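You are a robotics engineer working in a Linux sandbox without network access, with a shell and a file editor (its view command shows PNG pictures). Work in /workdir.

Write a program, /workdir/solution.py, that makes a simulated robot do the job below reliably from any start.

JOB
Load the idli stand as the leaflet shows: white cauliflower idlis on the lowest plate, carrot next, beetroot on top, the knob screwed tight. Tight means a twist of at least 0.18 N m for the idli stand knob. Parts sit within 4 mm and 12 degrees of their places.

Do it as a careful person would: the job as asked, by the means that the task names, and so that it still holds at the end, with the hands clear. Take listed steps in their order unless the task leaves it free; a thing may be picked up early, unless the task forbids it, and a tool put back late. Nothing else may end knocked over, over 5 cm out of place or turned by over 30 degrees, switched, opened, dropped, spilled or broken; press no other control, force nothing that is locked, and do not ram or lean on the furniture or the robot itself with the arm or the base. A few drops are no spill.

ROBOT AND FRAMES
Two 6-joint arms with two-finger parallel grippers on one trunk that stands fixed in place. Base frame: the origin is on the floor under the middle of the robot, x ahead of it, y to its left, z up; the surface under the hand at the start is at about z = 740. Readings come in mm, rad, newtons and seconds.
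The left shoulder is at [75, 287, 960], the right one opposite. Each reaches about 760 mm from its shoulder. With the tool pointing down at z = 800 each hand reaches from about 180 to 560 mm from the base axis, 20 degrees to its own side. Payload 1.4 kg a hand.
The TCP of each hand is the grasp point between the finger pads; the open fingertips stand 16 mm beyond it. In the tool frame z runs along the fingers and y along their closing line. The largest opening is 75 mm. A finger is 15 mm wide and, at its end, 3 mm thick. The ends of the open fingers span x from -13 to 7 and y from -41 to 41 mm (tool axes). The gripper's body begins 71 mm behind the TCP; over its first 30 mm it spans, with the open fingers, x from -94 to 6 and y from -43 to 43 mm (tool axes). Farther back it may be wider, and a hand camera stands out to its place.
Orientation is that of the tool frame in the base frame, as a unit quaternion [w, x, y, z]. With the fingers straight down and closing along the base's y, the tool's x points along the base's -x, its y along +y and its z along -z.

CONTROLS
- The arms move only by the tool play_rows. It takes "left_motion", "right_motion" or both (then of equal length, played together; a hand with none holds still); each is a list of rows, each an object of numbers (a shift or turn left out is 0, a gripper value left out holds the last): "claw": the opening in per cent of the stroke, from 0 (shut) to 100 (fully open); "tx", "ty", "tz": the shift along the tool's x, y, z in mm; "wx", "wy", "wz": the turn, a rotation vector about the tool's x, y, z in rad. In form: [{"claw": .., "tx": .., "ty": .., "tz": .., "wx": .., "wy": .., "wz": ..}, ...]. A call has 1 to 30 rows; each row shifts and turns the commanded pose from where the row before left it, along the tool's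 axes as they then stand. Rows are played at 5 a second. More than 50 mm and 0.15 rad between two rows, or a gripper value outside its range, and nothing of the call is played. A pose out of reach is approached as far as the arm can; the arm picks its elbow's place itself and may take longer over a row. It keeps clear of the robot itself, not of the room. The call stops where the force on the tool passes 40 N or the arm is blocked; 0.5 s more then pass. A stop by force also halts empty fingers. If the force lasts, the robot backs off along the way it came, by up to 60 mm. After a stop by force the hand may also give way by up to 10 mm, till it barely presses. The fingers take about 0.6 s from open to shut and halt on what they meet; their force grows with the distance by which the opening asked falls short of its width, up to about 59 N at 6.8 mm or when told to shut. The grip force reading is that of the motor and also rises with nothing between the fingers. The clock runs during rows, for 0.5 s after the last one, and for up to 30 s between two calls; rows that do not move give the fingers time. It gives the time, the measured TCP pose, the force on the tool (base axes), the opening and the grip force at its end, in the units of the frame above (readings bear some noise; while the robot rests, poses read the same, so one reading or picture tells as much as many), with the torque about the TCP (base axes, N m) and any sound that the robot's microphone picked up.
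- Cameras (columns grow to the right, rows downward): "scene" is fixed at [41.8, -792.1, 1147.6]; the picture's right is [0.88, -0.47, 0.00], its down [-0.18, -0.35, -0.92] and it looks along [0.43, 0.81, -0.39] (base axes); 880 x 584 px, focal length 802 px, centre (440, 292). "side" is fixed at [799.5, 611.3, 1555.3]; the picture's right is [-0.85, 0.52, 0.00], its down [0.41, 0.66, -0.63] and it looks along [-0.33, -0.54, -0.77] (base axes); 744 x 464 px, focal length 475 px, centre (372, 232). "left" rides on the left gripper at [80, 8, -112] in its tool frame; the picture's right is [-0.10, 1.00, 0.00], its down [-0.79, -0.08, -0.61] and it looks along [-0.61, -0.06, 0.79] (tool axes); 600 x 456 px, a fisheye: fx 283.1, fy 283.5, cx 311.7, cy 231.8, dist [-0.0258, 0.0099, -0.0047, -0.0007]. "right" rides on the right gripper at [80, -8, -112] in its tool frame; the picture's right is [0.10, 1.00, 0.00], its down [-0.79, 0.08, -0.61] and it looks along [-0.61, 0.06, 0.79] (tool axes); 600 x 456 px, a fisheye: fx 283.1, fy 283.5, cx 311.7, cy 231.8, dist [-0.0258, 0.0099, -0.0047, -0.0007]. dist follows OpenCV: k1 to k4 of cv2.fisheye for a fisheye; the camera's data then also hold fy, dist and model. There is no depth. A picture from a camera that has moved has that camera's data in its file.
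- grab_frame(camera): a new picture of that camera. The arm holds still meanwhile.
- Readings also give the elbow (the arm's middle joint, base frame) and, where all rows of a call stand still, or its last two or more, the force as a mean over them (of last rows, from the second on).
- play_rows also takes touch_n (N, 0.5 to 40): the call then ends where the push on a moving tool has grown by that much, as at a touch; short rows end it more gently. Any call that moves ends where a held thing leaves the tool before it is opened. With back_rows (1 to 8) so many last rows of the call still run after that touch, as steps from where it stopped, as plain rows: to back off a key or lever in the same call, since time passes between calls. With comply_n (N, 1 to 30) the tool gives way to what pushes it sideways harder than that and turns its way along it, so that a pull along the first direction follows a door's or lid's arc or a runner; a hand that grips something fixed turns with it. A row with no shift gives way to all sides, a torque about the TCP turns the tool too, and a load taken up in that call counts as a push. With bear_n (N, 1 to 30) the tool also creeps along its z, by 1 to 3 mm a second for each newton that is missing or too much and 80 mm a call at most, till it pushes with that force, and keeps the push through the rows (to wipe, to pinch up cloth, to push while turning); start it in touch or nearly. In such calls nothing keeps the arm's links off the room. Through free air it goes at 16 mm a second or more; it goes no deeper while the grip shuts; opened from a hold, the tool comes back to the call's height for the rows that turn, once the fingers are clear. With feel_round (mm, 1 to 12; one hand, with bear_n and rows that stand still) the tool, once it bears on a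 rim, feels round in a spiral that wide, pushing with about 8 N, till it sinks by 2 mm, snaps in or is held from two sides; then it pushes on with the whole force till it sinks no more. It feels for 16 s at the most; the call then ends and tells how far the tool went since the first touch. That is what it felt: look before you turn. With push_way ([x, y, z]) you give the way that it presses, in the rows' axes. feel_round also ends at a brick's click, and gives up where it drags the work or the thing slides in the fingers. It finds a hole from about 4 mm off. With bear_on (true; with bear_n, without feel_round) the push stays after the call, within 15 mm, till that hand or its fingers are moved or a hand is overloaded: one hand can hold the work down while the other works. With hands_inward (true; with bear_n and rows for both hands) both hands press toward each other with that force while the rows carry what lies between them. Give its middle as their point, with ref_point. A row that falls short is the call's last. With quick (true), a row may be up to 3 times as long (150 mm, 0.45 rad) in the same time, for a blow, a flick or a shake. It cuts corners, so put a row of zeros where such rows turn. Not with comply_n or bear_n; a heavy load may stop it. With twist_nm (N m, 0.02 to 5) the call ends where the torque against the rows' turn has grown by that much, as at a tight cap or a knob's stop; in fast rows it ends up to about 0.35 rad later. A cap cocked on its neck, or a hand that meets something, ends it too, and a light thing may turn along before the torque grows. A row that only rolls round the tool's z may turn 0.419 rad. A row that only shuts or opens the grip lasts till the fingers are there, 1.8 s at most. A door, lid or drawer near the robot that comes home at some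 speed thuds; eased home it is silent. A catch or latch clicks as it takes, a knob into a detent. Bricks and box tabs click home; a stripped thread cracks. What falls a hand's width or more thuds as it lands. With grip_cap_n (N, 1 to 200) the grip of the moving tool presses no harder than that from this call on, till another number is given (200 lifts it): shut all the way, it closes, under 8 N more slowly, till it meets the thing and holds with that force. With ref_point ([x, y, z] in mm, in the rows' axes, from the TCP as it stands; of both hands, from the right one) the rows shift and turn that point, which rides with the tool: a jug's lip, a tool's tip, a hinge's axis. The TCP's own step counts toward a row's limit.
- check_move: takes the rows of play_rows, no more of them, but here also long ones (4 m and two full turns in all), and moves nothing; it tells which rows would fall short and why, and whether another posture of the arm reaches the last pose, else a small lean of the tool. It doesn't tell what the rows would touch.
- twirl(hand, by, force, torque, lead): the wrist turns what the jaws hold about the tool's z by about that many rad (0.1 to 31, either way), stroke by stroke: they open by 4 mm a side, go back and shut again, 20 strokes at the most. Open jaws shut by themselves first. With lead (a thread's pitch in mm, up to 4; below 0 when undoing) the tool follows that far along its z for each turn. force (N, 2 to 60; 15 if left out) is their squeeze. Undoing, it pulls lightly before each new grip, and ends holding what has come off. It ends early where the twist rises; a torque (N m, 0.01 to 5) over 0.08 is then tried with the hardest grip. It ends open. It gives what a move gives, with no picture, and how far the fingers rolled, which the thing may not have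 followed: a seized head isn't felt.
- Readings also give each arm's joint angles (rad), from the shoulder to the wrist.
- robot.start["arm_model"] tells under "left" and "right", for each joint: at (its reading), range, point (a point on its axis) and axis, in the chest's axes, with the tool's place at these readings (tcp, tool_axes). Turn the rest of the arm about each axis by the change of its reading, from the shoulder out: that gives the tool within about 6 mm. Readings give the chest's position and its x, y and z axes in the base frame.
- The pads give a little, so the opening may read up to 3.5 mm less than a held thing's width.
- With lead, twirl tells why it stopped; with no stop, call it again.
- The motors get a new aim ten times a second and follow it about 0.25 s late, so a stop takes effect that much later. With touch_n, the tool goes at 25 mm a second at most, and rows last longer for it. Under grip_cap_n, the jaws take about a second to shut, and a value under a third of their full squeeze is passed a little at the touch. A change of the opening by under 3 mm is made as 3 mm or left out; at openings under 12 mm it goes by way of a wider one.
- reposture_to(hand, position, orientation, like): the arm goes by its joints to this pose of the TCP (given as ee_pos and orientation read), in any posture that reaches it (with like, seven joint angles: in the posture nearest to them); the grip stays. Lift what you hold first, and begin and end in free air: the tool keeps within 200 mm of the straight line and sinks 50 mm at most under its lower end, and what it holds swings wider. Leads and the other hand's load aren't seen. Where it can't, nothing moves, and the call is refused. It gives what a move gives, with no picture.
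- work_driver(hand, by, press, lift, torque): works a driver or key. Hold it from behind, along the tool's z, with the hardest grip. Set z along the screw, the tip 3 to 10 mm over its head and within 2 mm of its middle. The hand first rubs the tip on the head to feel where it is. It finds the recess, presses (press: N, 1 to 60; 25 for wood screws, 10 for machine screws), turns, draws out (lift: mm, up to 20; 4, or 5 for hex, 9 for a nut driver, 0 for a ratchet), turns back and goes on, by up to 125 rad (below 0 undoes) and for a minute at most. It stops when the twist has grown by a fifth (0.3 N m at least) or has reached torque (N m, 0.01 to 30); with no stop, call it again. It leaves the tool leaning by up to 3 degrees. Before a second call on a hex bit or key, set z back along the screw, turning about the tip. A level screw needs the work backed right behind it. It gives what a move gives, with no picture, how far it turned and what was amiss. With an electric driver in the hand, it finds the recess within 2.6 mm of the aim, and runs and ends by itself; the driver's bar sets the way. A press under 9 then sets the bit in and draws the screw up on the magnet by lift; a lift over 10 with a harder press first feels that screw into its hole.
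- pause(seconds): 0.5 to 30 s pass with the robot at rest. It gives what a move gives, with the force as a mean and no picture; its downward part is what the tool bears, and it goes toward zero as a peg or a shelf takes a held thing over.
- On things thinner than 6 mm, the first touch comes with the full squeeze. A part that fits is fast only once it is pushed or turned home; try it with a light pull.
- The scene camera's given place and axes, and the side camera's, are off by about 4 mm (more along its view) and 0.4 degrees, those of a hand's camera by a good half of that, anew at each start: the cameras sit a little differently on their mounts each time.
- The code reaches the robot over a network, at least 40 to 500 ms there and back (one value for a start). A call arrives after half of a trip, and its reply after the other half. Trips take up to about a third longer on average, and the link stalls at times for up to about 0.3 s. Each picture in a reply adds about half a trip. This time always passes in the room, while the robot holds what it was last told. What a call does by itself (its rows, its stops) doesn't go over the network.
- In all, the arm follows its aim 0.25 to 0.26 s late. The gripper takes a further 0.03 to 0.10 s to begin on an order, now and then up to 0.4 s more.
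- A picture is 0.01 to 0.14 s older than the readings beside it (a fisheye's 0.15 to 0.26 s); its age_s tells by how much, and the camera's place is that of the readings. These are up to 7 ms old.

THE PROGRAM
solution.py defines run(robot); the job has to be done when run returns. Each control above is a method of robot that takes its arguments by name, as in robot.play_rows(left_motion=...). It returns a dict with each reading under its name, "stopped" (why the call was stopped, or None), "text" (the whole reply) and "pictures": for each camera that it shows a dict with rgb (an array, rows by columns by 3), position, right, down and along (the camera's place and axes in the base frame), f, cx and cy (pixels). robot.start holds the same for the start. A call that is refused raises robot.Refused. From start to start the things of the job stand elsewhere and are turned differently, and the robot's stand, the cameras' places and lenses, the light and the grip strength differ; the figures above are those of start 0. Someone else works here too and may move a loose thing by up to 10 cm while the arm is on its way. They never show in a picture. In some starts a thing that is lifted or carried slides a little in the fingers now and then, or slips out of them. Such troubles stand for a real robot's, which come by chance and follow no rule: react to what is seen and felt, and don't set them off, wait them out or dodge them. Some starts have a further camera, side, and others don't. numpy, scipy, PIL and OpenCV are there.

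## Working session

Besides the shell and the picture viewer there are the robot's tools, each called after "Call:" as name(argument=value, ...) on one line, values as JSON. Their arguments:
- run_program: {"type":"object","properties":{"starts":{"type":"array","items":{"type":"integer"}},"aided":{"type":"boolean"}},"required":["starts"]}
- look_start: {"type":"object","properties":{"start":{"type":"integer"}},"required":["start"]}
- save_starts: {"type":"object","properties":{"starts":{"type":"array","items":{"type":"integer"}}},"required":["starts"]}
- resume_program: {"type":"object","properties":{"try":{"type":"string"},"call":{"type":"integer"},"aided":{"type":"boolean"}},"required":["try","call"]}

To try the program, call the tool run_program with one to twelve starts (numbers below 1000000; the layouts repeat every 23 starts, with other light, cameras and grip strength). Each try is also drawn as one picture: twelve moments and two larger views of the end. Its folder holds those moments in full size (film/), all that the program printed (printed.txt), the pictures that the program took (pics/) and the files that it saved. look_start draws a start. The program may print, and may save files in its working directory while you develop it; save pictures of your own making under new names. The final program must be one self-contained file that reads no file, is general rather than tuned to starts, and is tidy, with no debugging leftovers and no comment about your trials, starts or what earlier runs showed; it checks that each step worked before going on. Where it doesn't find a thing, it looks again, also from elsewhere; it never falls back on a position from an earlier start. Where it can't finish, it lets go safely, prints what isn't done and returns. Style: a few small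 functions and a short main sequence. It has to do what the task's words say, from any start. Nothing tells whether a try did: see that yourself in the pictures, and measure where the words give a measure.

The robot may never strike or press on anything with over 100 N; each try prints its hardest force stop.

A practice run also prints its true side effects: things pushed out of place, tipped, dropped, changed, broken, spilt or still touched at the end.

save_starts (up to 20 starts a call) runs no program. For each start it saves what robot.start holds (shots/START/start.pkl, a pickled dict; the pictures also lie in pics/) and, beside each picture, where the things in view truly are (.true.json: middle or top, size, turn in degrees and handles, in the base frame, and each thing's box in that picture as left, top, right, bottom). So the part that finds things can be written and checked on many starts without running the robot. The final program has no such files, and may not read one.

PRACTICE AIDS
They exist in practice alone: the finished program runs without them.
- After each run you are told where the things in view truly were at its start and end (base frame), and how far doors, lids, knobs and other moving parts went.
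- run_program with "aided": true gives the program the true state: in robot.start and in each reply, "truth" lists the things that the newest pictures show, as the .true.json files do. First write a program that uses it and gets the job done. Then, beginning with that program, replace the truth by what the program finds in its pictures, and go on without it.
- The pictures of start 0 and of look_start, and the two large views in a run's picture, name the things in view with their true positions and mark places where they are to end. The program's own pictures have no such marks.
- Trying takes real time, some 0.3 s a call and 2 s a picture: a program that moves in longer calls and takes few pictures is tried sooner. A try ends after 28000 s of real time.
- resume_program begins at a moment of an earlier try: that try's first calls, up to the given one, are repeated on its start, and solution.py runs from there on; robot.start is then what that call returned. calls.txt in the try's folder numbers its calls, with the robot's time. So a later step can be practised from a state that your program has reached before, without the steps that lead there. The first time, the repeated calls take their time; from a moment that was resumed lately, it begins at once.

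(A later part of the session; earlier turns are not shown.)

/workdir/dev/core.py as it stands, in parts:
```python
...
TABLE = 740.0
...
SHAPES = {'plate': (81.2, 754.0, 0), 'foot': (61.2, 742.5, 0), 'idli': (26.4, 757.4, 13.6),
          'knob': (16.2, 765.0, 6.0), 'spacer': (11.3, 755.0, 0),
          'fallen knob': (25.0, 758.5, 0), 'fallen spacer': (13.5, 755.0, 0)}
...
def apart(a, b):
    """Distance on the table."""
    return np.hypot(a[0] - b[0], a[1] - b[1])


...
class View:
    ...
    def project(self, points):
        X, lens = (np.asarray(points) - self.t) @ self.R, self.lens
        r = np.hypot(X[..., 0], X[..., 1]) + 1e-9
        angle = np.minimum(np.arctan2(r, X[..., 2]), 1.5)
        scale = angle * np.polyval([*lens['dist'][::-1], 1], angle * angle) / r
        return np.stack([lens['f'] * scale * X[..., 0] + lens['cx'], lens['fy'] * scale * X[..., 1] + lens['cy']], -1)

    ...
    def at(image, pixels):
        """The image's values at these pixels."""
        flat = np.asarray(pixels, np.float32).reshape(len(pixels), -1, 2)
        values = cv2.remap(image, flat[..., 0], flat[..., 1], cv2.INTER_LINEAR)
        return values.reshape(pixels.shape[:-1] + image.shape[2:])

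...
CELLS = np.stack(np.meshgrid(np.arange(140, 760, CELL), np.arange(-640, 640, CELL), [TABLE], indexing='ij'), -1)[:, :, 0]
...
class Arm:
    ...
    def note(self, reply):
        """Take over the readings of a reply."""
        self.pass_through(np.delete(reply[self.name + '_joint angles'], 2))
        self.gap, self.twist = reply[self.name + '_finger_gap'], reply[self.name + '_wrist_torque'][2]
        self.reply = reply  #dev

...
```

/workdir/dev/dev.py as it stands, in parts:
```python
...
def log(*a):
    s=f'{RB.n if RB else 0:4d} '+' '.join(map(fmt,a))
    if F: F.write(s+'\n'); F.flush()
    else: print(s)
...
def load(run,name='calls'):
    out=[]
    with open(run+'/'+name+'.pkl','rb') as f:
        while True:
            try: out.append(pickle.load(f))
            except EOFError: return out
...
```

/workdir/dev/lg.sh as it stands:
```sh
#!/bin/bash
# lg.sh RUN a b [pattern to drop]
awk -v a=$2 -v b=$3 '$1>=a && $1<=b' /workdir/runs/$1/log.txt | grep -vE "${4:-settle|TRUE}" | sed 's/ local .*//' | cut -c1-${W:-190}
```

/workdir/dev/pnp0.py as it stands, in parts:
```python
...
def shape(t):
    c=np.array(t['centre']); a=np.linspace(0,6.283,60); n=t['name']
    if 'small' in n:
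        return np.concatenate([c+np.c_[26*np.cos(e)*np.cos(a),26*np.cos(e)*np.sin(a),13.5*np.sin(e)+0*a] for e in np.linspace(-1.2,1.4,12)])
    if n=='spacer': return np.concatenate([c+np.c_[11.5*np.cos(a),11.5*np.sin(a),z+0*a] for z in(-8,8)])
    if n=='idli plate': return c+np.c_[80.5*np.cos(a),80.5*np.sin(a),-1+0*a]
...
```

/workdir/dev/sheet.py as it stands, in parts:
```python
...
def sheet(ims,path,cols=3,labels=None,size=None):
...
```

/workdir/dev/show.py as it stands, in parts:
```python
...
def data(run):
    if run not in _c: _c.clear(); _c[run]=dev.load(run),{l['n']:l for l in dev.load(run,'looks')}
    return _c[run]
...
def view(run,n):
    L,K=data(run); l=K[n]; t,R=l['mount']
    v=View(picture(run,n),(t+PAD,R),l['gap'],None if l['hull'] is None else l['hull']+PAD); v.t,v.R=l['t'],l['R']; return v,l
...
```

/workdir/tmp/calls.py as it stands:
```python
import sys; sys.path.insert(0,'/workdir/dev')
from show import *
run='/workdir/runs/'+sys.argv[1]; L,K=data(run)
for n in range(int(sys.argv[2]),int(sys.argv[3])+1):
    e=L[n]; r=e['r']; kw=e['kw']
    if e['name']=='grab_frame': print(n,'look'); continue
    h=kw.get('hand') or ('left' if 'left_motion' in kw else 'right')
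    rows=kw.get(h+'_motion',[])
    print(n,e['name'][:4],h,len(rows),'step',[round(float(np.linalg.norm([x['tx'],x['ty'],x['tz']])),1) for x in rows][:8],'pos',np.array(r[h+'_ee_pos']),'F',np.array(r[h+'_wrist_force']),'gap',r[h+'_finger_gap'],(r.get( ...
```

View /workdir/runs/016_start16/film.png

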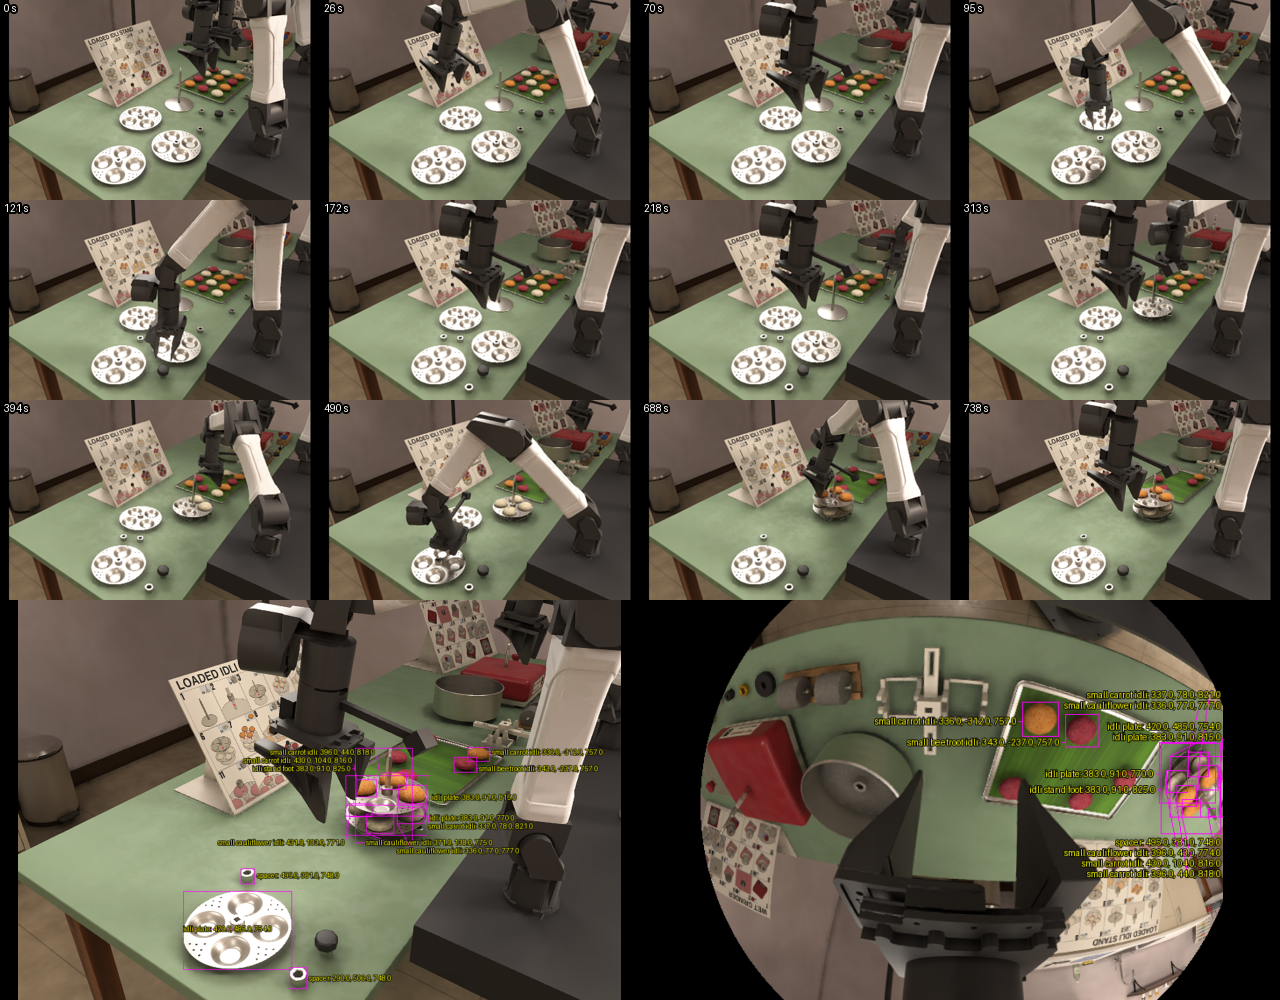

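```bash
cd /workdir && dev/lg.sh 016_start16 110 250 "settle|travel"; echo ...; dev/lg.sh 016_start16 305 325 "settle|travel"; echo ...;  dev/lg.sh 016_start16 387 421 "settle|TRUE"
```

```text
 110   look 33 right [453.4  71.8 929.9] spspf 21
 110 site [312.  84. 740.] [[331.90 400] [459.30 410]]
 110  grip foot [452.8  71.6 742.6] [right [200. -35. 240.   0.] 0] 4.04
 113   look 34 right [452.2  71.6 936.9] ppfpiss 21
 117  gripped foot 7.70 [1.1 0.2 0.4]
 119   look 35 right [454.8  72.5 928.1] spsipp 20
 121   look 36 right [312.5  86.6 919.7] pp 20
 123  set down foot [0.5 1.2 4.2] [ 0.4 -0.2 -0.1]
 127   look 37 right [314.9  86.1 919. ] pfp 21
 127 DONE 21 left; t 209.50
 127  grip spacer [ 234.  -142.8  754.7] [right [100.  25. 130.   0.] 0] 5.56
 130   look 38 right [ 233.4 -143.5  804.2] iisiiiiii 21
 136  gripped spacer 21.40 [1.3 0.2 0.8]
 138    held [-0.1  0.9 -0. ] 0.82
 138   look 39 right [ 234.9 -142.3  804.8] iiiiiiii 20
 140    pruned foot [312.3  86.2 742.5] 2 False
 140    held [0.4 0.3 0.2] 0.78
 140   look 40 right [310.7  87.3 948.1] pppksisis 19
 141  lower 918.00 [-0.8  0.6 -2.5] 21.40
 142    held [-1.1  0.8 -0.5] 0.78
 142   look 41 right [311.5  85.8 926.9] ppiispsk 19
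 146  lower 898.00 [0.  0.4 1. ] 21.40
 147  lower 879.00 [ 0.  -0.3 -1.5] 21.40
 148  lower 778.50 [-0.3  0.2  0.2] 21.20
 152   look 42 right [312.8  87.4 934.3] ppkspsiiF 20
 152 DONE 20 left; t 249.40
 152  grip plate [315.4 316.3 753.6] [left [70. 25. 40.  0.] 0] 4.62
 157   look 43 left [314.5 317.3 819.6] pppskssfi 20
 160  gripped plate 21.10 [ 0.4 -1.3 -1.3]
 162    held [-0.3  0.1 -0.2] [-0.1  0.3 -0. ]
 162   look 44 left [314.5 316.7 817.4] kppsfssi 19
 164    held [-0.  -0.1 -0. ] [-0. -0. -0.]
 164   look 45 left [375.5  94.1 956.3] ipiipiiskssiiiii 19
 165  lower 918.00 [ 0.2  0.2 -0.4] 21.10
 166    held [-0. -0.  0.] [ 0.  0. -0.]
 166   look 46 left [376.7  92.8 940.3] kppissiisiiiiiiii 19
 167  lower 898.00 [ 0.3  0.2 -1.1] 21.10
 168  lower 879.00 [-0.9 -0.2 -0.6] 21.10
 169  lower 766.00 [-0.  -0.7  0.6] 21.10
 173   look 47 left [375.6  92.6 932.4] iippsPiiisiiiskii 19
 173  plate at [377.2  92.8 771.9] 59.90
 173 DONE 19 left; t 286.70
 173  grip white [ 484.8 -247.2  757.4] [right [110.  10. 340.   0.] 3] 7.38
 178   look 48 right [ 485.2 -245.1  815.8] iiiiiiiiii 19
 180  gripped white 49.10 [-1.7 -0.7 -0.1]
 182   look 49 right [ 483.8 -246.9  810.5] iiiiiii 18
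 185   look 50 right [330.4  78.2 814. ] sppikii 18
 194   look 51 right [331.2  80.6 827.8] ippipsiks 18
 194  in cup [-1.1 -0.2  0. ] 0.78 True white
 194 DONE 18 left; t 326.20
 194  grip white [ 418.  -165.9  757.5] [right [180. -40. 270.   0.] 0] 8.87
 198   look 52 right [ 415.9 -165.2  814.6] iiiiii 18
 201  gripped white 49.70 [1.  0.6 0.6]
 203   look 53 right [ 416.3 -167.6  813.8] iiiii 17
 205   look 54 right [390.5  48.1 812.2]  17
 214   look 55 right [388.4  45.  827.6] p 17
 214  in cup [-0.6  3.2  0. ] 0.71 True white
 221  gripped white 51.70 [ 0.1  1.  -1.1]
 223   look 56 right [384.8  46.4 827.5] p 17
 225   look 57 right [388.1  45.7 810.6]  17
 231   look 58 right [389.3  47.1 830.4] p 17
 231  in cup [-1.2  2.7  0. ] 0.70 True white
 231 DONE 17 left; t 382.10
 231  grip white [351.  -84.9 757.5] [left [210.   0. 250.   0.] 1] 5.55
 236   look 59 left [349.1 -84.4 813.8] iiiiiii 17
 239  gripped white 48.20 [ 0.6 -0.6 -1.2]
 241   look 60 left [348.9 -82.9 807.4] iiiipi 16
 243   look 61 left [365.2 142.2 811.5] p 16
 249   look 62 left [367.  139.  825.9] p 16
 249  in cup [0.5 1.1 0. ] 0.77 True white
 249 DONE 16 left; t 416.10
 249  grip white [ 404.7 -315.2  757.4] None inf
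 249  grip white [ 404.7 -315.2  757.4] [right [210. -40. 230.   0.] 0] 5.40
...
 305   look 75 left [376.5  91.6 934.9] piii 14
 305 DONE 14 left; t 512.80
 305  grip plate [514.4 256.6 753.6] [left [90. 20. 40.  0.] 0] 4.25
 308   look 76 left [516.  257.1 821.3] spp 14
 310  gripped plate 21.10 [-0.2  0.9  0.4]
 312    held [-0.4  0.3  1.2] [0.1 0.7 0. ]
 312   look 77 left [515.4 257.2 813.8] sp 13
 314    held [-0.  -0.   0.1] [ 0.   0.2 -0. ]
 314   look 78 left [374.4  91.2 957.4] pskiisiiiii 13
 315  lower 918.00 [-0.2 -1.2 -0.9] 21.10
 316    held [-0. -0.  0.] [-0. -0. -0.]
 316   look 79 left [376.7  91.9 943.7] ikipisisiii 13
 319  lower 898.00 [ 1.2 -0.2  2.4] 21.10
 320  lower 879.00 [ 1.3 -0.1  1.5] 21.10
 321  lower 810.00 [0.5 0.5 0.2] 21.10
 325   look 80 left [378.   92.4 933.9] pisiiiPikii 13
 325  plate at [376.7  92.2 815.1] 60.14
 325 DONE 13 left; t 547.00
 325  grip carrot [497.5 -98.6 757.7] [right [110.  10. 110.   0.] 0] 7.05
...
 387 TROUBLE carrot the idli slipped out of the fingers
 391   look 93 left [ 344.5 -158.9  858.3] iiiiI 11
 391  missing {'carrot': 1}
 391   travel left [350.  40. 970.] margin 25 height 0 ends [75.15 57.14]
 393   look 94 left [349.1  40.2 969.9] sippiiiii 11
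 393  grip carrot [ 341.6 -153.6  757.4] [left [120. -20. 190.   0.] 0] 6.22
 394   travel left [ 341.6 -153.6  814.5] margin 25 height 0 ends [51.61 32.02]
 396   look 95 left [ 343.7 -155.7  813.6] iiiii 11
 398  gripped carrot 51.50 [-1.1  1.1 -3.6]
 400   look 96 left [ 341.8 -152.9  811.1] ii 10
 400   travel left [421.8 104.6 852. ] margin 25 height 900 ends [32.53 4.36]
 402   look 97 left [420.  104.4 853.2] pispi 10
 408   look 98 left [421.9 105.4 869.4] ppisi 10
 408  in cup [ 0.2 -0.5  0. ] 0.76 True carrot
 408 DONE 10 left; t 693.00
 408  grip carrot [ 330.6 -309.7  757.4] None inf
 408  grip carrot [ 330.6 -309.7  757.4] [left [100. -55. 100.   0.] 0] 18.38
 409   travel left [ 330.6 -309.7  814.5] margin 8 height 0 ends [25.43 3.23]
 411   look 99 left [ 330.5 -307.4  816. ] i 10
 411 TROUBLE carrot the idli does not show where it was
 415   look 100 left [ 330.7 -307.7  863. ] ii 10
 415  grip carrot [ 330.6 -309.7  757.4] None inf
 415  grip carrot [ 330.6 -309.7  757.4] [left [130. -55. 130.   0.] 0] 21.04
 416 TROUBLE carrot there is no clear way for the hand
 420   look 101 left [ 329.8 -307.3  907.4]  10
 420  grip carrot [ 330.6 -309.7  757.4] None inf
 420  grip carrot [ 330.6 -309.7  757.4] [left [130. -55. 130.   0.] 0] 21.04
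 421 TROUBLE carrot there is no clear way for the hand
```

```bash
cd /workdir && dev/lg.sh 016_start18 85 222 "settle|travel|held"
```

```text
  86   look 28 left [459.5 128.2 797.4] pfsss 21
  86  grip foot [521.6  12.9 742.4] [left [110. -35.  50.   0.] 0] 3.24
  89   look 29 left [522.6  13.9 937.1] kifiiiiiiii 21
  92  gripped foot 7.80 [ 0.4 -0.8  0.1]
  94   look 30 left [524.7  13.  932. ] kiiiiiii 20
  96   look 31 left [310.  -41.9 919. ] iiiiiiiii 20
  98  set down foot [ 1.4 -1.7  8.7] [-0.3 -0.5 -0.3]
 102   look 32 left [311.8 -41.4 920.5] iiiiiiiii 21
 104   look 33 left [349.2  40.5 968.4] sisipppssfiiiiikiii 21
 104 DONE 21 left; t 185.30
 104  grip spacer [326.1 101.1 755.4] [left [260.  25. 230.   0.] 0] 5.29
 107   look 34 left [323.6  99.9 805.7] ssfssp 21
 113  gripped spacer 21.90 [ 0.   0.  -0.7]
 115   look 35 left [327.9 101.2 805.9] pssfs 20
 117   look 36 left [315.8 -44.2 942.5] iiikiifippiiiii 20
 118  lower 918.00 [-0.5 -0.6 -0.9] 21.90
 119   look 37 left [315.3 -43.6 927.4] fiiiiipikiiiiii 20
 120  lower 898.00 [ 0.5 -1.  -0.8] 21.90
 121  lower 879.00 [ 3.3 -3.   0. ] 21.90
 122  lower 778.50 [ 4.5 -4.1  2.5] 21.90
 126   look 38 left [319.2 -44.9 932.3] iiiiiiiikiipi 20
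 126 DONE 20 left; t 221.90
 126  grip plate [376.6 260.6 754. ] [left [290.  25. 240.   0.] 0] 4.77
 129   look 39 left [374.9 259.7 817.7] ppsps 20
 132  gripped plate 21.30 [-0.6 -0.5  0.3]
 134 TROUBLE plate the plate slipped out of the fingers
 134 TRUE [[stand [291. -25. 825.] 53 0] [space [320. -45. 755.] 101 8] [plate [374. 266. 754.] -78 0] [cauli [ 396. -130.  757.] -102 0] [cauli [ 468. -207.  757.] 3 0] [cauli [ 463. -357. 
 138   look 40 left [379.2 260.5 864.2] ppsssP 20
 138  missing {'plate': 1}
 140   look 41 left [400.5 250.1 948.3] pspss 20
 140  grip plate [375.5 262.2 753.8] [left [290.  25. 240.   0.] 0] 4.75
 143   look 42 left [373.6 263.2 819.8] pppss 20
 146  gripped plate 21.00 [ 1.2 -1.1  1. ]
 148   look 43 left [377.1 263.2 819.7] ppss 19
 150   look 44 left [314.6 -46.7 959.9] iikiiiiiii 19
 151  lower 918.00 [-1.8 -0.3 -0.2] 21.00
 152   look 45 left [312.6 -45.2 943. ] ikiiiiiii 19
 154  lower 898.00 [-0.1 -0.1  0.7] 21.00
 155  lower 879.00 [-2.2 -5.  17.9] 21.00
 156  lower 901.00 [ 0.2 -0.8  0. ] 21.00
 157  lower 879.00 [-1.1 -5.7 17.4] 21.00
 158  lower 901.00 [-1.1  0.  -2.2] 21.00
 159  lower 879.00 [-3.7 -3.9 18. ] 21.00
 160  lower 901.00 [ 0.2 -1.8  2.6] 21.00
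 161  lower 879.00 [-0.8 -7.3 16.7] 21.00
 162  lower 901.00 [-1.7 -1.8  0. ] 21.00
 163  lower 879.00 [-6.1 -4.5 18.2] 21.00
 164  lower 901.00 [-4.7 -1.7  0. ] 21.00
 164 TROUBLE plate a pose is out of reach
 164 TRUE [[stand [288. -34. 825.] 54 0] [space [317. -54. 755.] 102 8] [plate [306. -44. 916.] -149 3] [cauli [ 396. -130.  757.] -102 0] [cauli [ 468. -207.  757.] 3 0] [cauli [ 463. -357.
 167   look 46 left [375.  262.5 818.8] spss 19
 169  set down plate [-1.6 -1.   2.1] [-0.   0.6 -0.1]
 173   look 47 left [372.1 259.9 812.8] psssp 20
 173  grip plate [373.1 260.8 754. ] [left [230.  25. 240.   0.] 0] 4.68
 176   look 48 left [370.4 259.5 817.4] pssps 20
 180  gripped plate 21.30 [0.4 0.2 1.2]
 182   look 49 left [373.5 260.8 817. ] spss 19
 184   look 50 left [315.4 -44.9 956. ] iiiiiikiii 19
 185  lower 918.00 [-0.  -1.6  2.8] 21.00
 186   look 51 left [315.2 -45.7 946.6] ikiiiiiii 19
 190  lower 898.00 [-1.5  0.   3.2] 21.00
 191  lower 879.00 [-5.  -2.4 17.3] 21.00
 192  lower 901.00 [-0.4 -1.2  3.1] 21.00
 193  lower 879.00 [-4.1 -7.6 16.8] 21.00
 194  lower 901.00 [-1.5 -1.6 -0.5] 21.00
 195  lower 879.00 [-4.  -4.6 17.3] 21.00
 196  lower 901.00 [-0.2 -2.3  2.7] 21.00
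 197  lower 879.00 [ 0.8 -6.4 16.8] 21.00
 198  lower 901.00 [-0.7  0.7 -2.7] 21.00
 199  lower 879.00 [-6.  -3.8 18. ] 21.00
 200  lower 901.00 [-5.1 -1.3 -0. ] 21.00
 200 TROUBLE plate a pose is out of reach
 200 TRUE [[stand [287. -34. 825.] 54 0] [space [317. -54. 755.] 102 8] [plate [305. -43. 916.] -148 3] [cauli [ 396. -130.  757.] -102 0] [cauli [ 468. -207.  757.] 3 0] [cauli [ 463. -357.
 203   look 52 left [371.5 260.9 820.2] sssp 19
 205  set down plate [-1.5 -1.3  1.5] [-0.1  0.1 -0.2]
 209   look 53 left [372.2 259.  815.7] sspsp 20
 209  grip plate [372.2 259.1 754. ] [left [230.  25. 240.   0.] 0] 4.69
 212   look 54 left [369.5 258.2 819.1] pssps 20
 216  gripped plate 21.30 [ 0.3 -0.7 -0.1]
 218   look 55 left [372.6 258.6 816.8] psss 19
 220 TROUBLE plate the plate slipped out of the fingers
 220 TRUE [[stand [287. -34. 825.] 54 0] [space [317. -54. 755.] 102 8] [plate [374. 263. 754.] -138 0] [cauli [ 396. -130.  757.] -102 0] [cauli [ 468. -207.  757.] 3 0] [cauli [ 463. -357.
```

View /workdir/runs/016_start18/film.png

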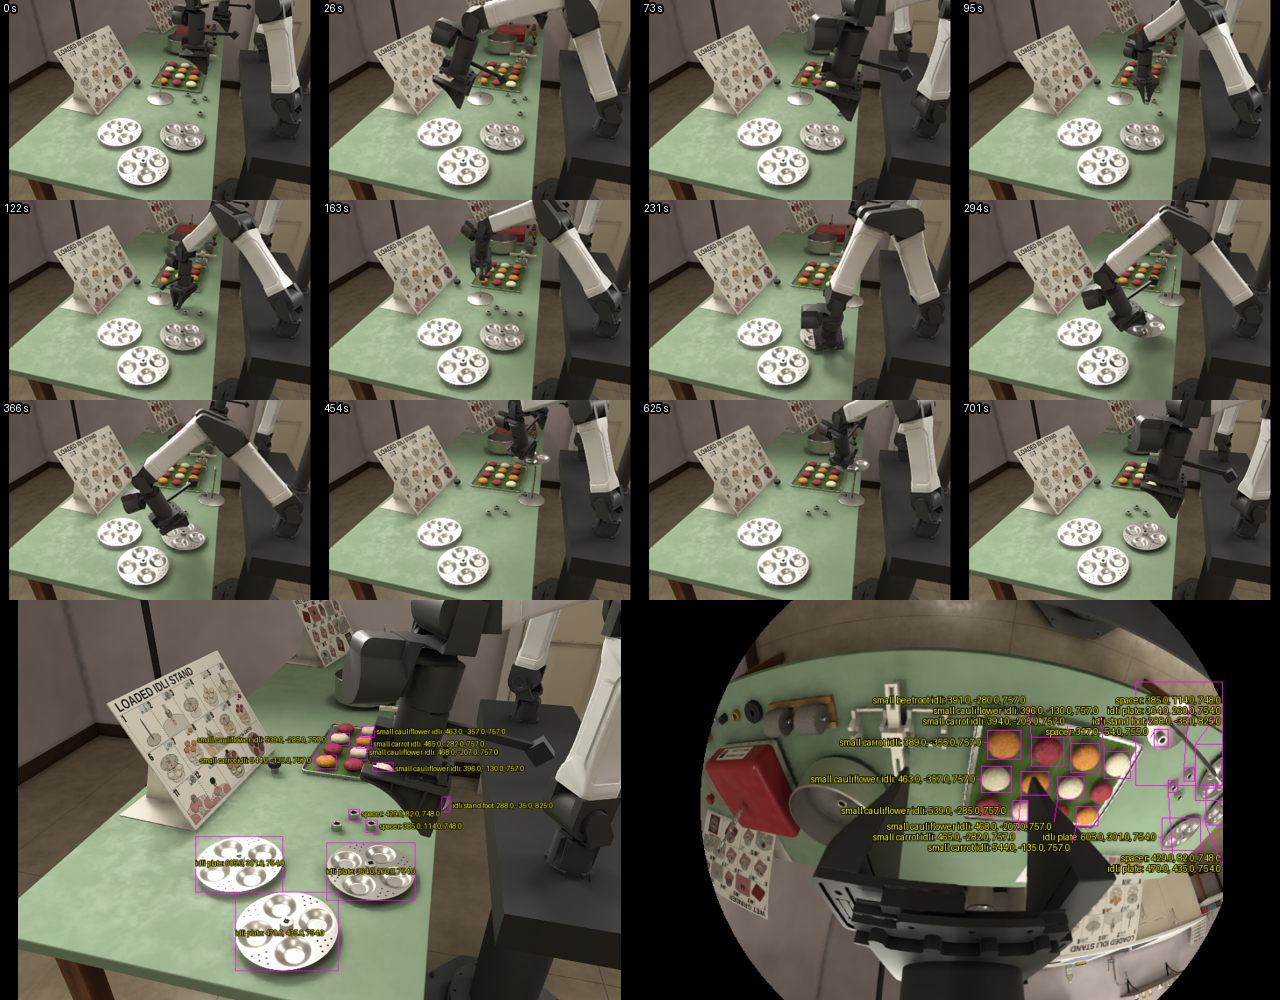

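```bash
cd /workdir && python3 dev/show.py 016_start18 95 101 103 116 118 125 && python3 tmp/calls.py 016_start18 96 101 | cut -c1-220
```

```text
96 play left 6 step [28.7, 11.7, 8.4, 5.1, 1.7, 0.0] pos [311.7 -46.8 895. ] F [ 1.1  0.9 -3.5] gap 7.8 
97 play left 5 step [5.5, 1.9, 2.2, 0.7, 0.0] pos [311.4 -46.8 890.5] F [ 2.3 -0.4  3.3] gap 7.8 
98 play left 2 step [5.3, 0.0] pos [311.  -46.3 890.6] F [ 2.1 -0.2  0.3] gap 7.8 
99 play left 1 step [0.0] pos [309.5 -44.9 888.7] F [ 0.8 -0.7 -0.1] gap 39.9 
100 play left 5 step [0.0, 22.7, 16.7, 16.7, 0.0] pos [311.8 -43.  937.1] F [-0.5  0.9 -0.8] gap 39.9 
101 look
```

View /workdir/tmp/a.png

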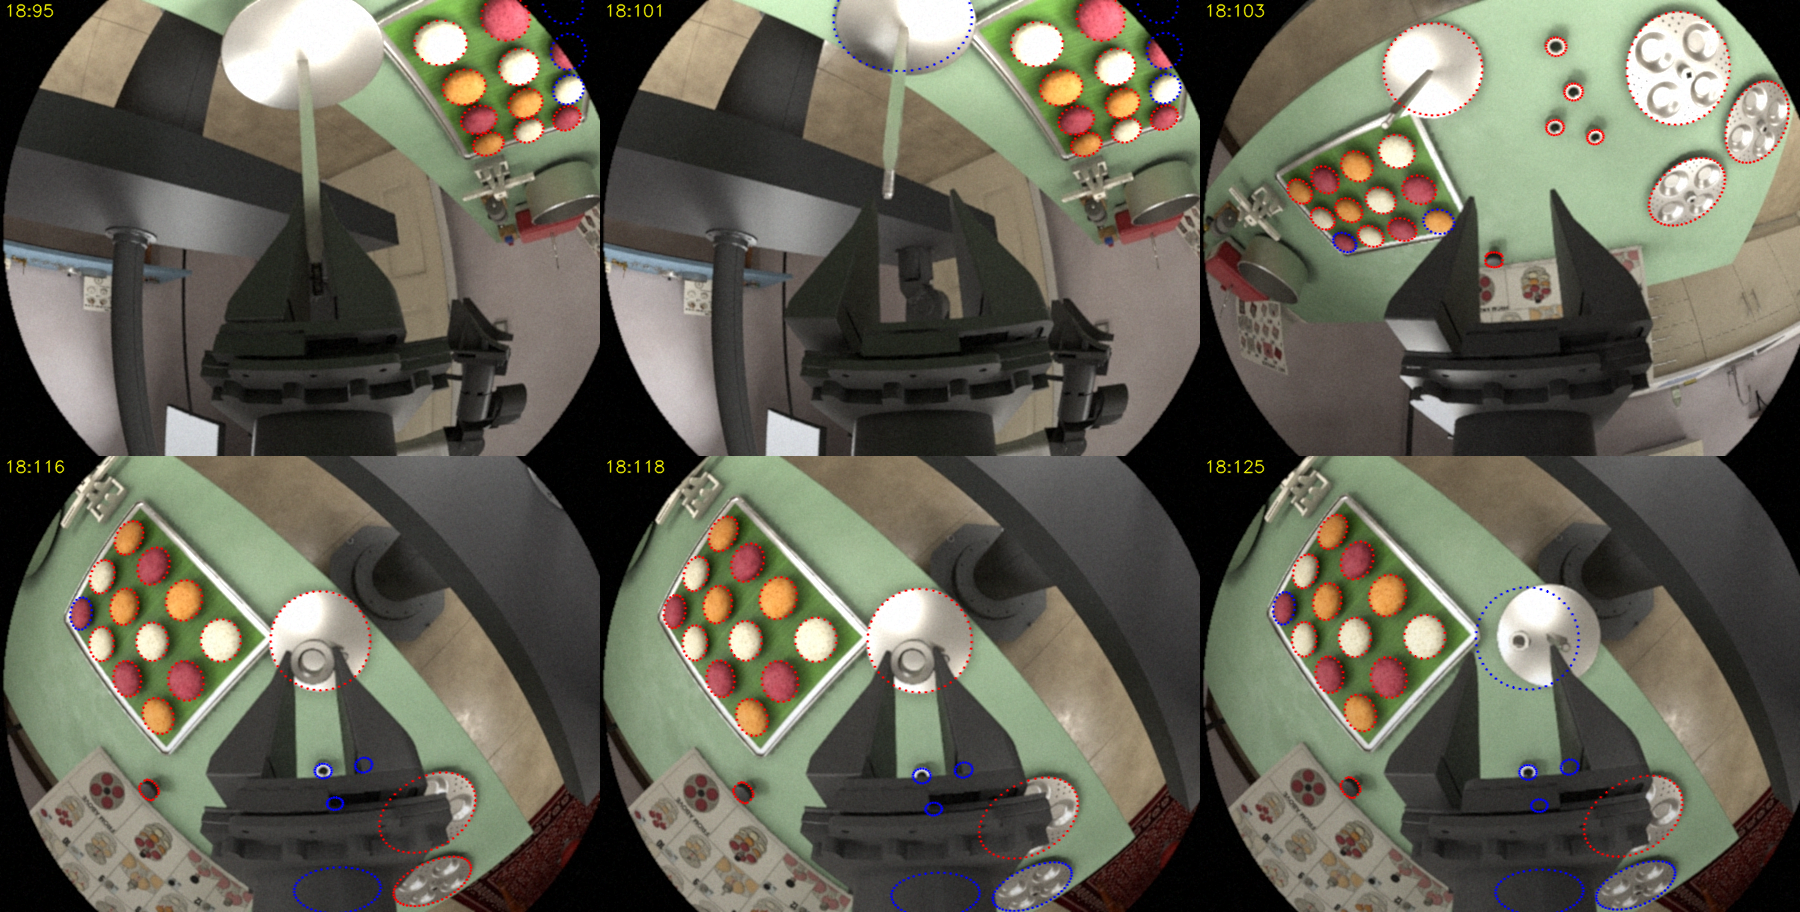

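```bash
cd /workdir && cat > tmp/vis_stand.py <<'EOF'
import sys,glob,re; sys.path.insert(0,'/workdir/dev')
import dev; from core import *
from collections import defaultdict
S=defaultdict(list)
for run in sorted(glob.glob('/workdir/runs/01[46]_start*')):
    K=dev.load(run,'looks'); prev=None
    for l in K:
        if l['stand'] is None: continue
        seen=any(t[3] and np.linalg.norm(t[2]-l['stand'])<1 for t in l['things']); p=l['pose'][0]; lv=int(round((l['stand'][2]-736)/44))
        if l['hull'] is None:
            if apart(p,l['stand'])<10 and p[2]>925: S['empty above',lv].append(seen)
            continue
        r=np.ptp(l['hull'][:,1])/2; kind='plate' if r>75 else 'foot' if r>55 else 'idli' if r>25 else 'knob' if r>17 else 'spacer'
        if kind=='idli' and apart(p,l['stand'])<60: S[kind,lv].append(seen)
        elif apart(p,l['stand'])<10: S[kind,lv,'first' if prev is None or apart(prev,p)>12 else 'then'].append(seen)
        prev=p
for k in sorted(S,key=str): print(k,sum(S[k]),len(S[k]))
EOF
python3 tmp/vis_stand.py; grep -h "set down foot" runs/01[346]*/log.txt | sed 's/.*foot \[\([^]]*\)\].*/\1/' | awk '{printf "%s ", $3}'; echo; for r in runs/01[346]_start*; do grep -E "TROUBLE.*(where it was|to be seen)|nudged" $r/log.txt | awk -v r=${r#runs/} '{$1=r" "$1; print}' | cut -c1-90 | awk '/nudged/{ if ($0 ~ /[0-9][0-9]\.[0-9]/) print; next} {print}' | head -3; done | head -70
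```

```text
('empty above', 0) 22 23
('empty above', 1) 46 46
('empty above', 2) 45 45
('empty above', 3) 135 135
('idli', 1) 88 96
('idli', 2) 83 91
('idli', 3) 79 88
('knob', 3, 'first') 19 19
('knob', 3, 'then') 20 20
('plate', 0, 'first') 0 31
('plate', 0, 'then') 0 31
('plate', 1, 'first') 0 23
('plate', 1, 'then') 0 23
('plate', 2, 'first') 0 22
('plate', 2, 'then') 0 22
('spacer', 0, 'first') 23 24
('spacer', 0, 'then') 23 24
('spacer', 1, 'first') 23 23
('spacer', 1, 'then') 23 23
('spacer', 2, 'first') 22 22
('spacer', 2, 'then') 22 22
('spacer', 3, 'first') 22 22
('spacer', 3, 'then') 22 22
4.2 8.7 1.1 1. 0.9 0.5 1. -0. 0.3 1.8 1.9 1. 
013_start1 241 TROUBLE plate the plate is not where it was
013_start1 344 TROUBLE spacer the spacer is not where it was
013_start10 545 TROUBLE beetroot the idli is not where it was
013_start10 593 TROUBLE knob the knob is not where it was
013_start10 603 TROUBLE knob the knob is not where it was
013_start11 96 TROUBLE foot the foot is not where it was
013_start11 106 TROUBLE foot the foot is not where it was
013_start11 126 TROUBLE foot the foot is not where it was put
013_start3 281 TROUBLE plate the plate is not where it was
013_start3 617 TROUBLE knob there is no knob to be seen
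013_start3 679 TROUBLE knob there is no knob to be seen
013_start4 91 TROUBLE foot the foot is not where it was
013_start4 182 TROUBLE white the idli is not where it was
013_start6 194 TROUBLE white the idli is not where it was put
013_start6 301 TROUBLE carrot the idli is not where it was
013_start6 307 TROUBLE carrot the idli is not where it was
013_start7 311 TROUBLE white the idli is not where it was put
013_start7 317 TROUBLE white the idli is not where it was
013_start7 382 TROUBLE white there is no white to be seen
013_start9 245 TROUBLE spacer the spacer is not where it was
013_start9 786 TROUBLE knob there is no knob to be seen
013_start9 848 TROUBLE knob there is no knob to be seen
014_start14 326 TROUBLE carrot the idli does not show where it was
014_start16 710 TROUBLE knob there is no knob to be seen
014_start16 772 TROUBLE knob there is no knob to be seen
014_start16 834 TROUBLE knob there is no knob to be seen
014_start18 475 TROUBLE knob the knob does not show where it was
014_start18 482 TROUBLE knob the knob does not show where it was
014_start18 489 TROUBLE knob the knob does not show where it was
014_start22 521 TROUBLE knob the knob does not show where it was
016_start16 411 TROUBLE carrot the idli does not show where it was
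016_start4 471 TROUBLE knob the knob does not show where it was
016_start43 303 TROUBLE carrot there is no carrot to be seen
016_start900 200 TROUBLE foot the foot does not show where it was
016_start900 207 TROUBLE foot the knob does not show where it was
016_start907 221 nudged plate [10.2 -3.2 -0. ]
016_start907 492 TROUBLE carrot the idli does not show where it was
016_start907 496 nudged carrot [17.5 -1.9 2.9]
```

```bash
cd /workdir && cat > tmp/moved.py <<'EOF'
import sys,glob,re; sys.path.insert(0,'/workdir/dev')
import dev; from core import *
for run in sorted(glob.glob('/workdir/runs/01[346]_start*')):
    L=dev.load(run); known={}; out=[]; hands=[]
    steps=[(int(l.split()[0]),l.split()[2]) for l in open(run+'/log.txt') if ' DONE ' in l]
    for n,e in enumerate(L):
        r=e['r']
        for s in('left','right'):
            if s+'_ee_pos' in r and r[s+'_finger_gap']<56 and abs(r[s+'_finger_gap']-40)>.6 and abs(r[s+'_finger_gap']-42)>.6: hands.append((n,np.array(r[s+'_ee_pos'])))
        T=r.get('truth'); T=T['things'] if isinstance(T,dict) else T
        for t in T or []:
            c=np.array(t['centre']); K=known.setdefault(t['name'],[])
            if not any(np.linalg.norm(c-k[0])<14 for k in K):
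                if n>36 and not any(m>n-25 and apart(p,c)<35 for m,p in hands):
                    near=min(K,key=lambda k:apart(k[0],c)) if K else None
                    out.append((n,t['name'].replace('small ','')[:12],c.astype(int).tolist(),near and int(apart(near[0],c)),'todo',([s for m,s in steps if m<=n] or ['22'])[-1]))
                K.append((c,n))
    print(run[14:],out[:4],flush=True)
EOF
python3 tmp/moved.py | cut -c1-260
```

```text
013_start0 [(618, 'cauliflower ', [273, 47, 786], 15, 'todo', '1'), (618, 'carrot idli', [275, 44, 830], 13, 'todo', '1'), (618, 'carrot idli', [326, 91, 830], 15, 'todo', '1'), (618, 'beetroot idl', [327, 90, 874], 15, 'todo', '1')]
013_start1 []
013_start10 []
013_start11 [(94, 'idli stand f', [571, -62, 825], 91, 'todo', '22')]
013_start2 [(375, 'idli stand f', [287, -126, 825], 36, 'todo', '19')]
013_start3 []
013_start4 [(213, 'cauliflower ', [307, -3, 15], 69, 'todo', '18'), (316, 'cauliflower ', [175, -38, 65], 73, 'todo', '18'), (526, 'cauliflower ', [248, -106, 34], 99, 'todo', '18')]
013_start5 [(646, 'cauliflower ', [333, -6, 784], 32, 'todo', '1'), (646, 'cauliflower ', [401, 3, 784], 33, 'todo', '1'), (646, 'cauliflower ', [324, 63, 784], 37, 'todo', '1'), (646, 'cauliflower ', [393, 72, 784], 35, 'todo', '1')]
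013_start6 []
013_start7 [(159, 'idli stand f', [303, -73, 825], 43, 'todo', '19'), (167, 'idli stand f', [302, -96, 825], 23, 'todo', '19')]
013_start8 [(680, 'cauliflower ', [304, 37, 784], 23, 'todo', '1'), (680, 'cauliflower ', [360, 78, 784], 16, 'todo', '1'), (680, 'cauliflower ', [263, 91, 784], 16, 'todo', '1'), (680, 'carrot idli', [306, 37, 828], 20, 'todo', '1')]
013_start9 [(243, 'spacer', [466, -26, 748], 69, 'todo', '14'), (711, 'cauliflower ', [305, -47, 784], 20, 'todo', '1'), (711, 'cauliflower ', [368, -22, 784], 24, 'todo', '1'), (711, 'cauliflower ', [279, 16, 784], 17, 'todo', '1')]
014_start12 [(650, 'cauliflower ', [255, -63, 784], 16, 'todo', '1'), (650, 'cauliflower ', [349, -90, 784], 17, 'todo', '1'), (650, 'cauliflower ', [288, -123, 785], 24, 'todo', '1'), (650, 'carrot idli', [255, -62, 828], 17, 'todo', '1')]
014_start13 [(664, 'cauliflower ', [370, -42, 784], 28, 'todo', '1'), (664, 'cauliflower ', [311, -78, 784], 14, 'todo', '1'), (664, 'carrot idli', [369, -43, 828], 27, 'todo', '1'), (664, 'carrot idli', [309, -77, 828], 13, 'todo', '1')]
014_start14 [(324, 'carrot idli', [428, -438, 757], 52, 'todo', '11'), (717, 'cauliflower ', [277, -7, 784], 32, 'todo', '1'), (717, 'cauliflower ', [346, 3, 784], 35, 'todo', '1'), (717, 'cauliflower ', [355, -66, 784], 35, 'todo', '1')]
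014_start15 [(754, 'cauliflower ', [362, 43, 784], 33, 'todo', '1'), (754, 'cauliflower ', [286, 104, 784], 38, 'todo', '1'), (754, 'cauliflower ', [355, 111, 784], 29, 'todo', '1'), (754, 'cauliflower ', [294, 36, 784], 30, 'todo', '1')]
014_start16 []
014_start17 [(741, 'cauliflower ', [345, -38, 784], 26, 'todo', '1'), (741, 'cauliflower ', [363, -106, 784], 16, 'todo', '1'), (741, 'cauliflower ', [278, -57, 784], 17, 'todo', '1'), (741, 'carrot idli', [277, -58, 828], 19, 'todo', '1')]
014_start18 []
014_start19 [(685, 'cauliflower ', [262, 17, 784], 13, 'todo', '1')]
014_start20 [(722, 'cauliflower ', [396, 1, 784], 31, 'todo', '1'), (722, 'cauliflower ', [332, -71, 784], 32, 'todo', '1'), (722, 'cauliflower ', [401, -68, 784], 22, 'todo', '1'), (722, 'cauliflower ', [328, -3, 784], 36, 'todo', '1')]
014_start21 [(734, 'cauliflower ', [255, 82, 784], 15, 'todo', '1'), (734, 'carrot idli', [304, 134, 828], 14, 'todo', '1'), (734, 'carrot idli', [255, 85, 828], 17, 'todo', '1'), (746, 'cauliflower ', [307, 134, 784], 17, 'todo', '1')]
014_start22 [(738, 'cauliflower ', [372, -28, 785], 23, 'todo', '1'), (738, 'cauliflower ', [331, 28, 785], 22, 'todo', '1'), (738, 'carrot idli', [332, 26, 829], 24, 'todo', '1'), (738, 'carrot idli', [372, -30, 829], 26, 'todo', '1')]
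014_start4 []
016_start16 [(128, 'idli stand f', [383, 90, 825], 65, 'todo', '21')]
016_start18 []
016_start28 [(672, 'cauliflower ', [309, -24, 784], 15, 'todo', '1'), (672, 'cauliflower ', [342, -85, 784], 18, 'todo', '1'), (672, 'carrot idli', [309, -25, 828], 18, 'todo', '1'), (672, 'carrot idli', [342, -84, 828], 19, 'todo', '1')]
016_start30 [(702, 'cauliflower ', [271, 1, 784], 35, 'todo', '1'), (702, 'cauliflower ', [339, 8, 784], 33, 'todo', '1'), (702, 'cauliflower ', [345, -61, 784], 34, 'todo', '1'), (702, 'cauliflower ', [276, -68, 784], 36, 'todo', '1')]
016_start34 [(666, 'cauliflower ', [255, -64, 784], 18, 'todo', '1'), (666, 'carrot idli', [254, -65, 828], 15, 'todo', '1'), (677, 'cauliflower ', [287, -124, 784], 13, 'todo', '1'), (679, 'carrot idli', [286, -124, 828], 14, 'todo', '1')]
016_start38 [(714, 'cauliflower ', [361, 54, 784], 23, 'todo', '1'), (714, 'cauliflower ', [273, 95, 784], 27, 'todo', '1'), (714, 'cauliflower ', [338, 118, 784], 17, 'todo', '1'), (714, 'cauliflower ', [295, 31, 784], 31, 'todo', '1')]
016_start4 [(689, 'cauliflower ', [374, 78, 784], 27, 'todo', '1'), (689, 'cauliflower ', [399, 13, 784], 25, 'todo', '1'), (689, 'cauliflower ', [335, -12, 784], 27, 'todo', '1'), (689, 'cauliflower ', [310, 53, 784], 25, 'todo', '1')]
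016_start40 [(136, 'spacer', [421, -118, 748], 84, 'todo', '21'), (687, 'cauliflower ', [260, -61, 785], 12, 'todo', '1'), (687, 'cauliflower ', [295, -119, 786], 15, 'todo', '1'), (687, 'carrot idli', [259, -62, 829], 14, 'todo', '1')]
016_start43 [(659, 'cauliflower ', [350, -82, 786], 13, 'todo', '1'), (659, 'cauliflower ', [315, -22, 786], 16, 'todo', '1'), (659, 'carrot idli', [315, -23, 830], 15, 'todo', '1'), (661, 'carrot idli', [350, -82, 829], 13, 'todo', '1')]
016_start900 [(198, 'idli stand f', [563, -65, 825], 74, 'todo', '22'), (883, 'cauliflower ', [261, 31, 784], 21, 'todo', '1'), (883, 'cauliflower ', [326, 56, 784], 22, 'todo', '1'), (883, 'cauliflower ', [352, -8, 784], 23, 'todo', '1')]
016_start907 [(490, 'carrot idli', [483, -214, 757], 54, 'todo', '11'), (491, 'carrot idli', [505, -217, 757], 22, 'todo', '11'), (947, 'cauliflower ', [330, 62, 785], 14, 'todo', '1'), (950, 'cauliflower ', [282, 12, 785], 13, 'todo', '1')]
016_start916 [(782, 'cauliflower ', [272, 39, 784], 29, 'todo', '1'), (782, 'cauliflower ', [339, 54, 784], 32, 'todo', '1'), (782, 'cauliflower ', [355, -13, 784], 30, 'todo', '1'), (782, 'cauliflower ', [287, -29, 784], 27, 'todo', '1')]
```

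```bash
cd /workdir && grep -h "plate at" runs/01[46]*/log.txt | sed 's/.*at \[\([^]]*\)\].*/\1/' | awk '{z=($3-736)%44; if (z>22) z-=44; printf "%.1f ", z}'; echo; cat > tmp/bare.py <<'EOF'
import sys,glob,pickle; sys.path.insert(0,'/workdir/dev')
from show import *
ims=[];lab=[]
for run in sys.argv[1:]:
    r='/workdir/runs/'+run; L,K=data(r); M=pickle.load(open(r+'/map.pkl','rb'))
    U=np.zeros(CELLS.shape[:2]); A=U.copy(); N=U.copy()
    for n,l in K.items():
        if l['site'] is not None: site=l['site']; break
        v,l=view(r,n); px=v.project(CELLS); near=np.linalg.norm(CELLS-v.t,axis=-1)<2.2*(v.t[2]-TABLE)
        green=(abs(v.at(v.hue,px)+.02)<.08)&(v.at(v.grey,px)>.45); shown=near&(v.at(v.free,px)>.5)
        U+=shown&green; A=np.where(shown,.75*A+green,A); N=np.where(shown,.75*N+1,N); last=l
    for B in (U>0,A>.5*N):
        m=np.zeros(B.shape+(3,),np.uint8); m[B]=(90,160,90); m=cv2.resize(m[::-1,::-1],None,fx=2,fy=2,interpolation=cv2.INTER_NEAREST)
        P=lambda c:(int((640-c[1])/2),int((760-c[0])/2))
        for t in last['things']: cv2.circle(m,P(t[2]),int(SHAPES[t[1]][0]/2),(255,255,0),1)
        cv2.circle(m,P(site),30,(255,0,0),1); ims.append(m); lab.append(run)
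sheet(ims,'/workdir/tmp/a.png',2,lab,(640,310))
EOF
python3 tmp/bare.py 016_start18 016_start34 016_start43 016_start28
```

```text
-0.3 -0.7 -0.5 -0.3 -0.4 -0.7 -0.5 -0.5 -0.2 -0.2 -0.4 -0.3 -0.2 -0.6 -0.6 -0.8 -0.6 -1.2 -0.2 0.3 -0.4 -0.8 -0.6 -0.7 -0.1 -0.5 -0.4 0.1 0.0 0.0 0.2 -0.1 -0.2 -0.3 0.0 0.2 -8.1 -8.9 0.0 -0.1 0.1 -0.5 -1.0 -1.2 0.1 -0.2 -0.4 0.3 -0.3 -0.4 -0.2 -0.2 -0.1 0.2 0.2 0.4 -0.1 0.0 -0.7 -0.2 -0.4 -0.5 1.4 1.7 1.2 0.0 0.0 -0.3 
```

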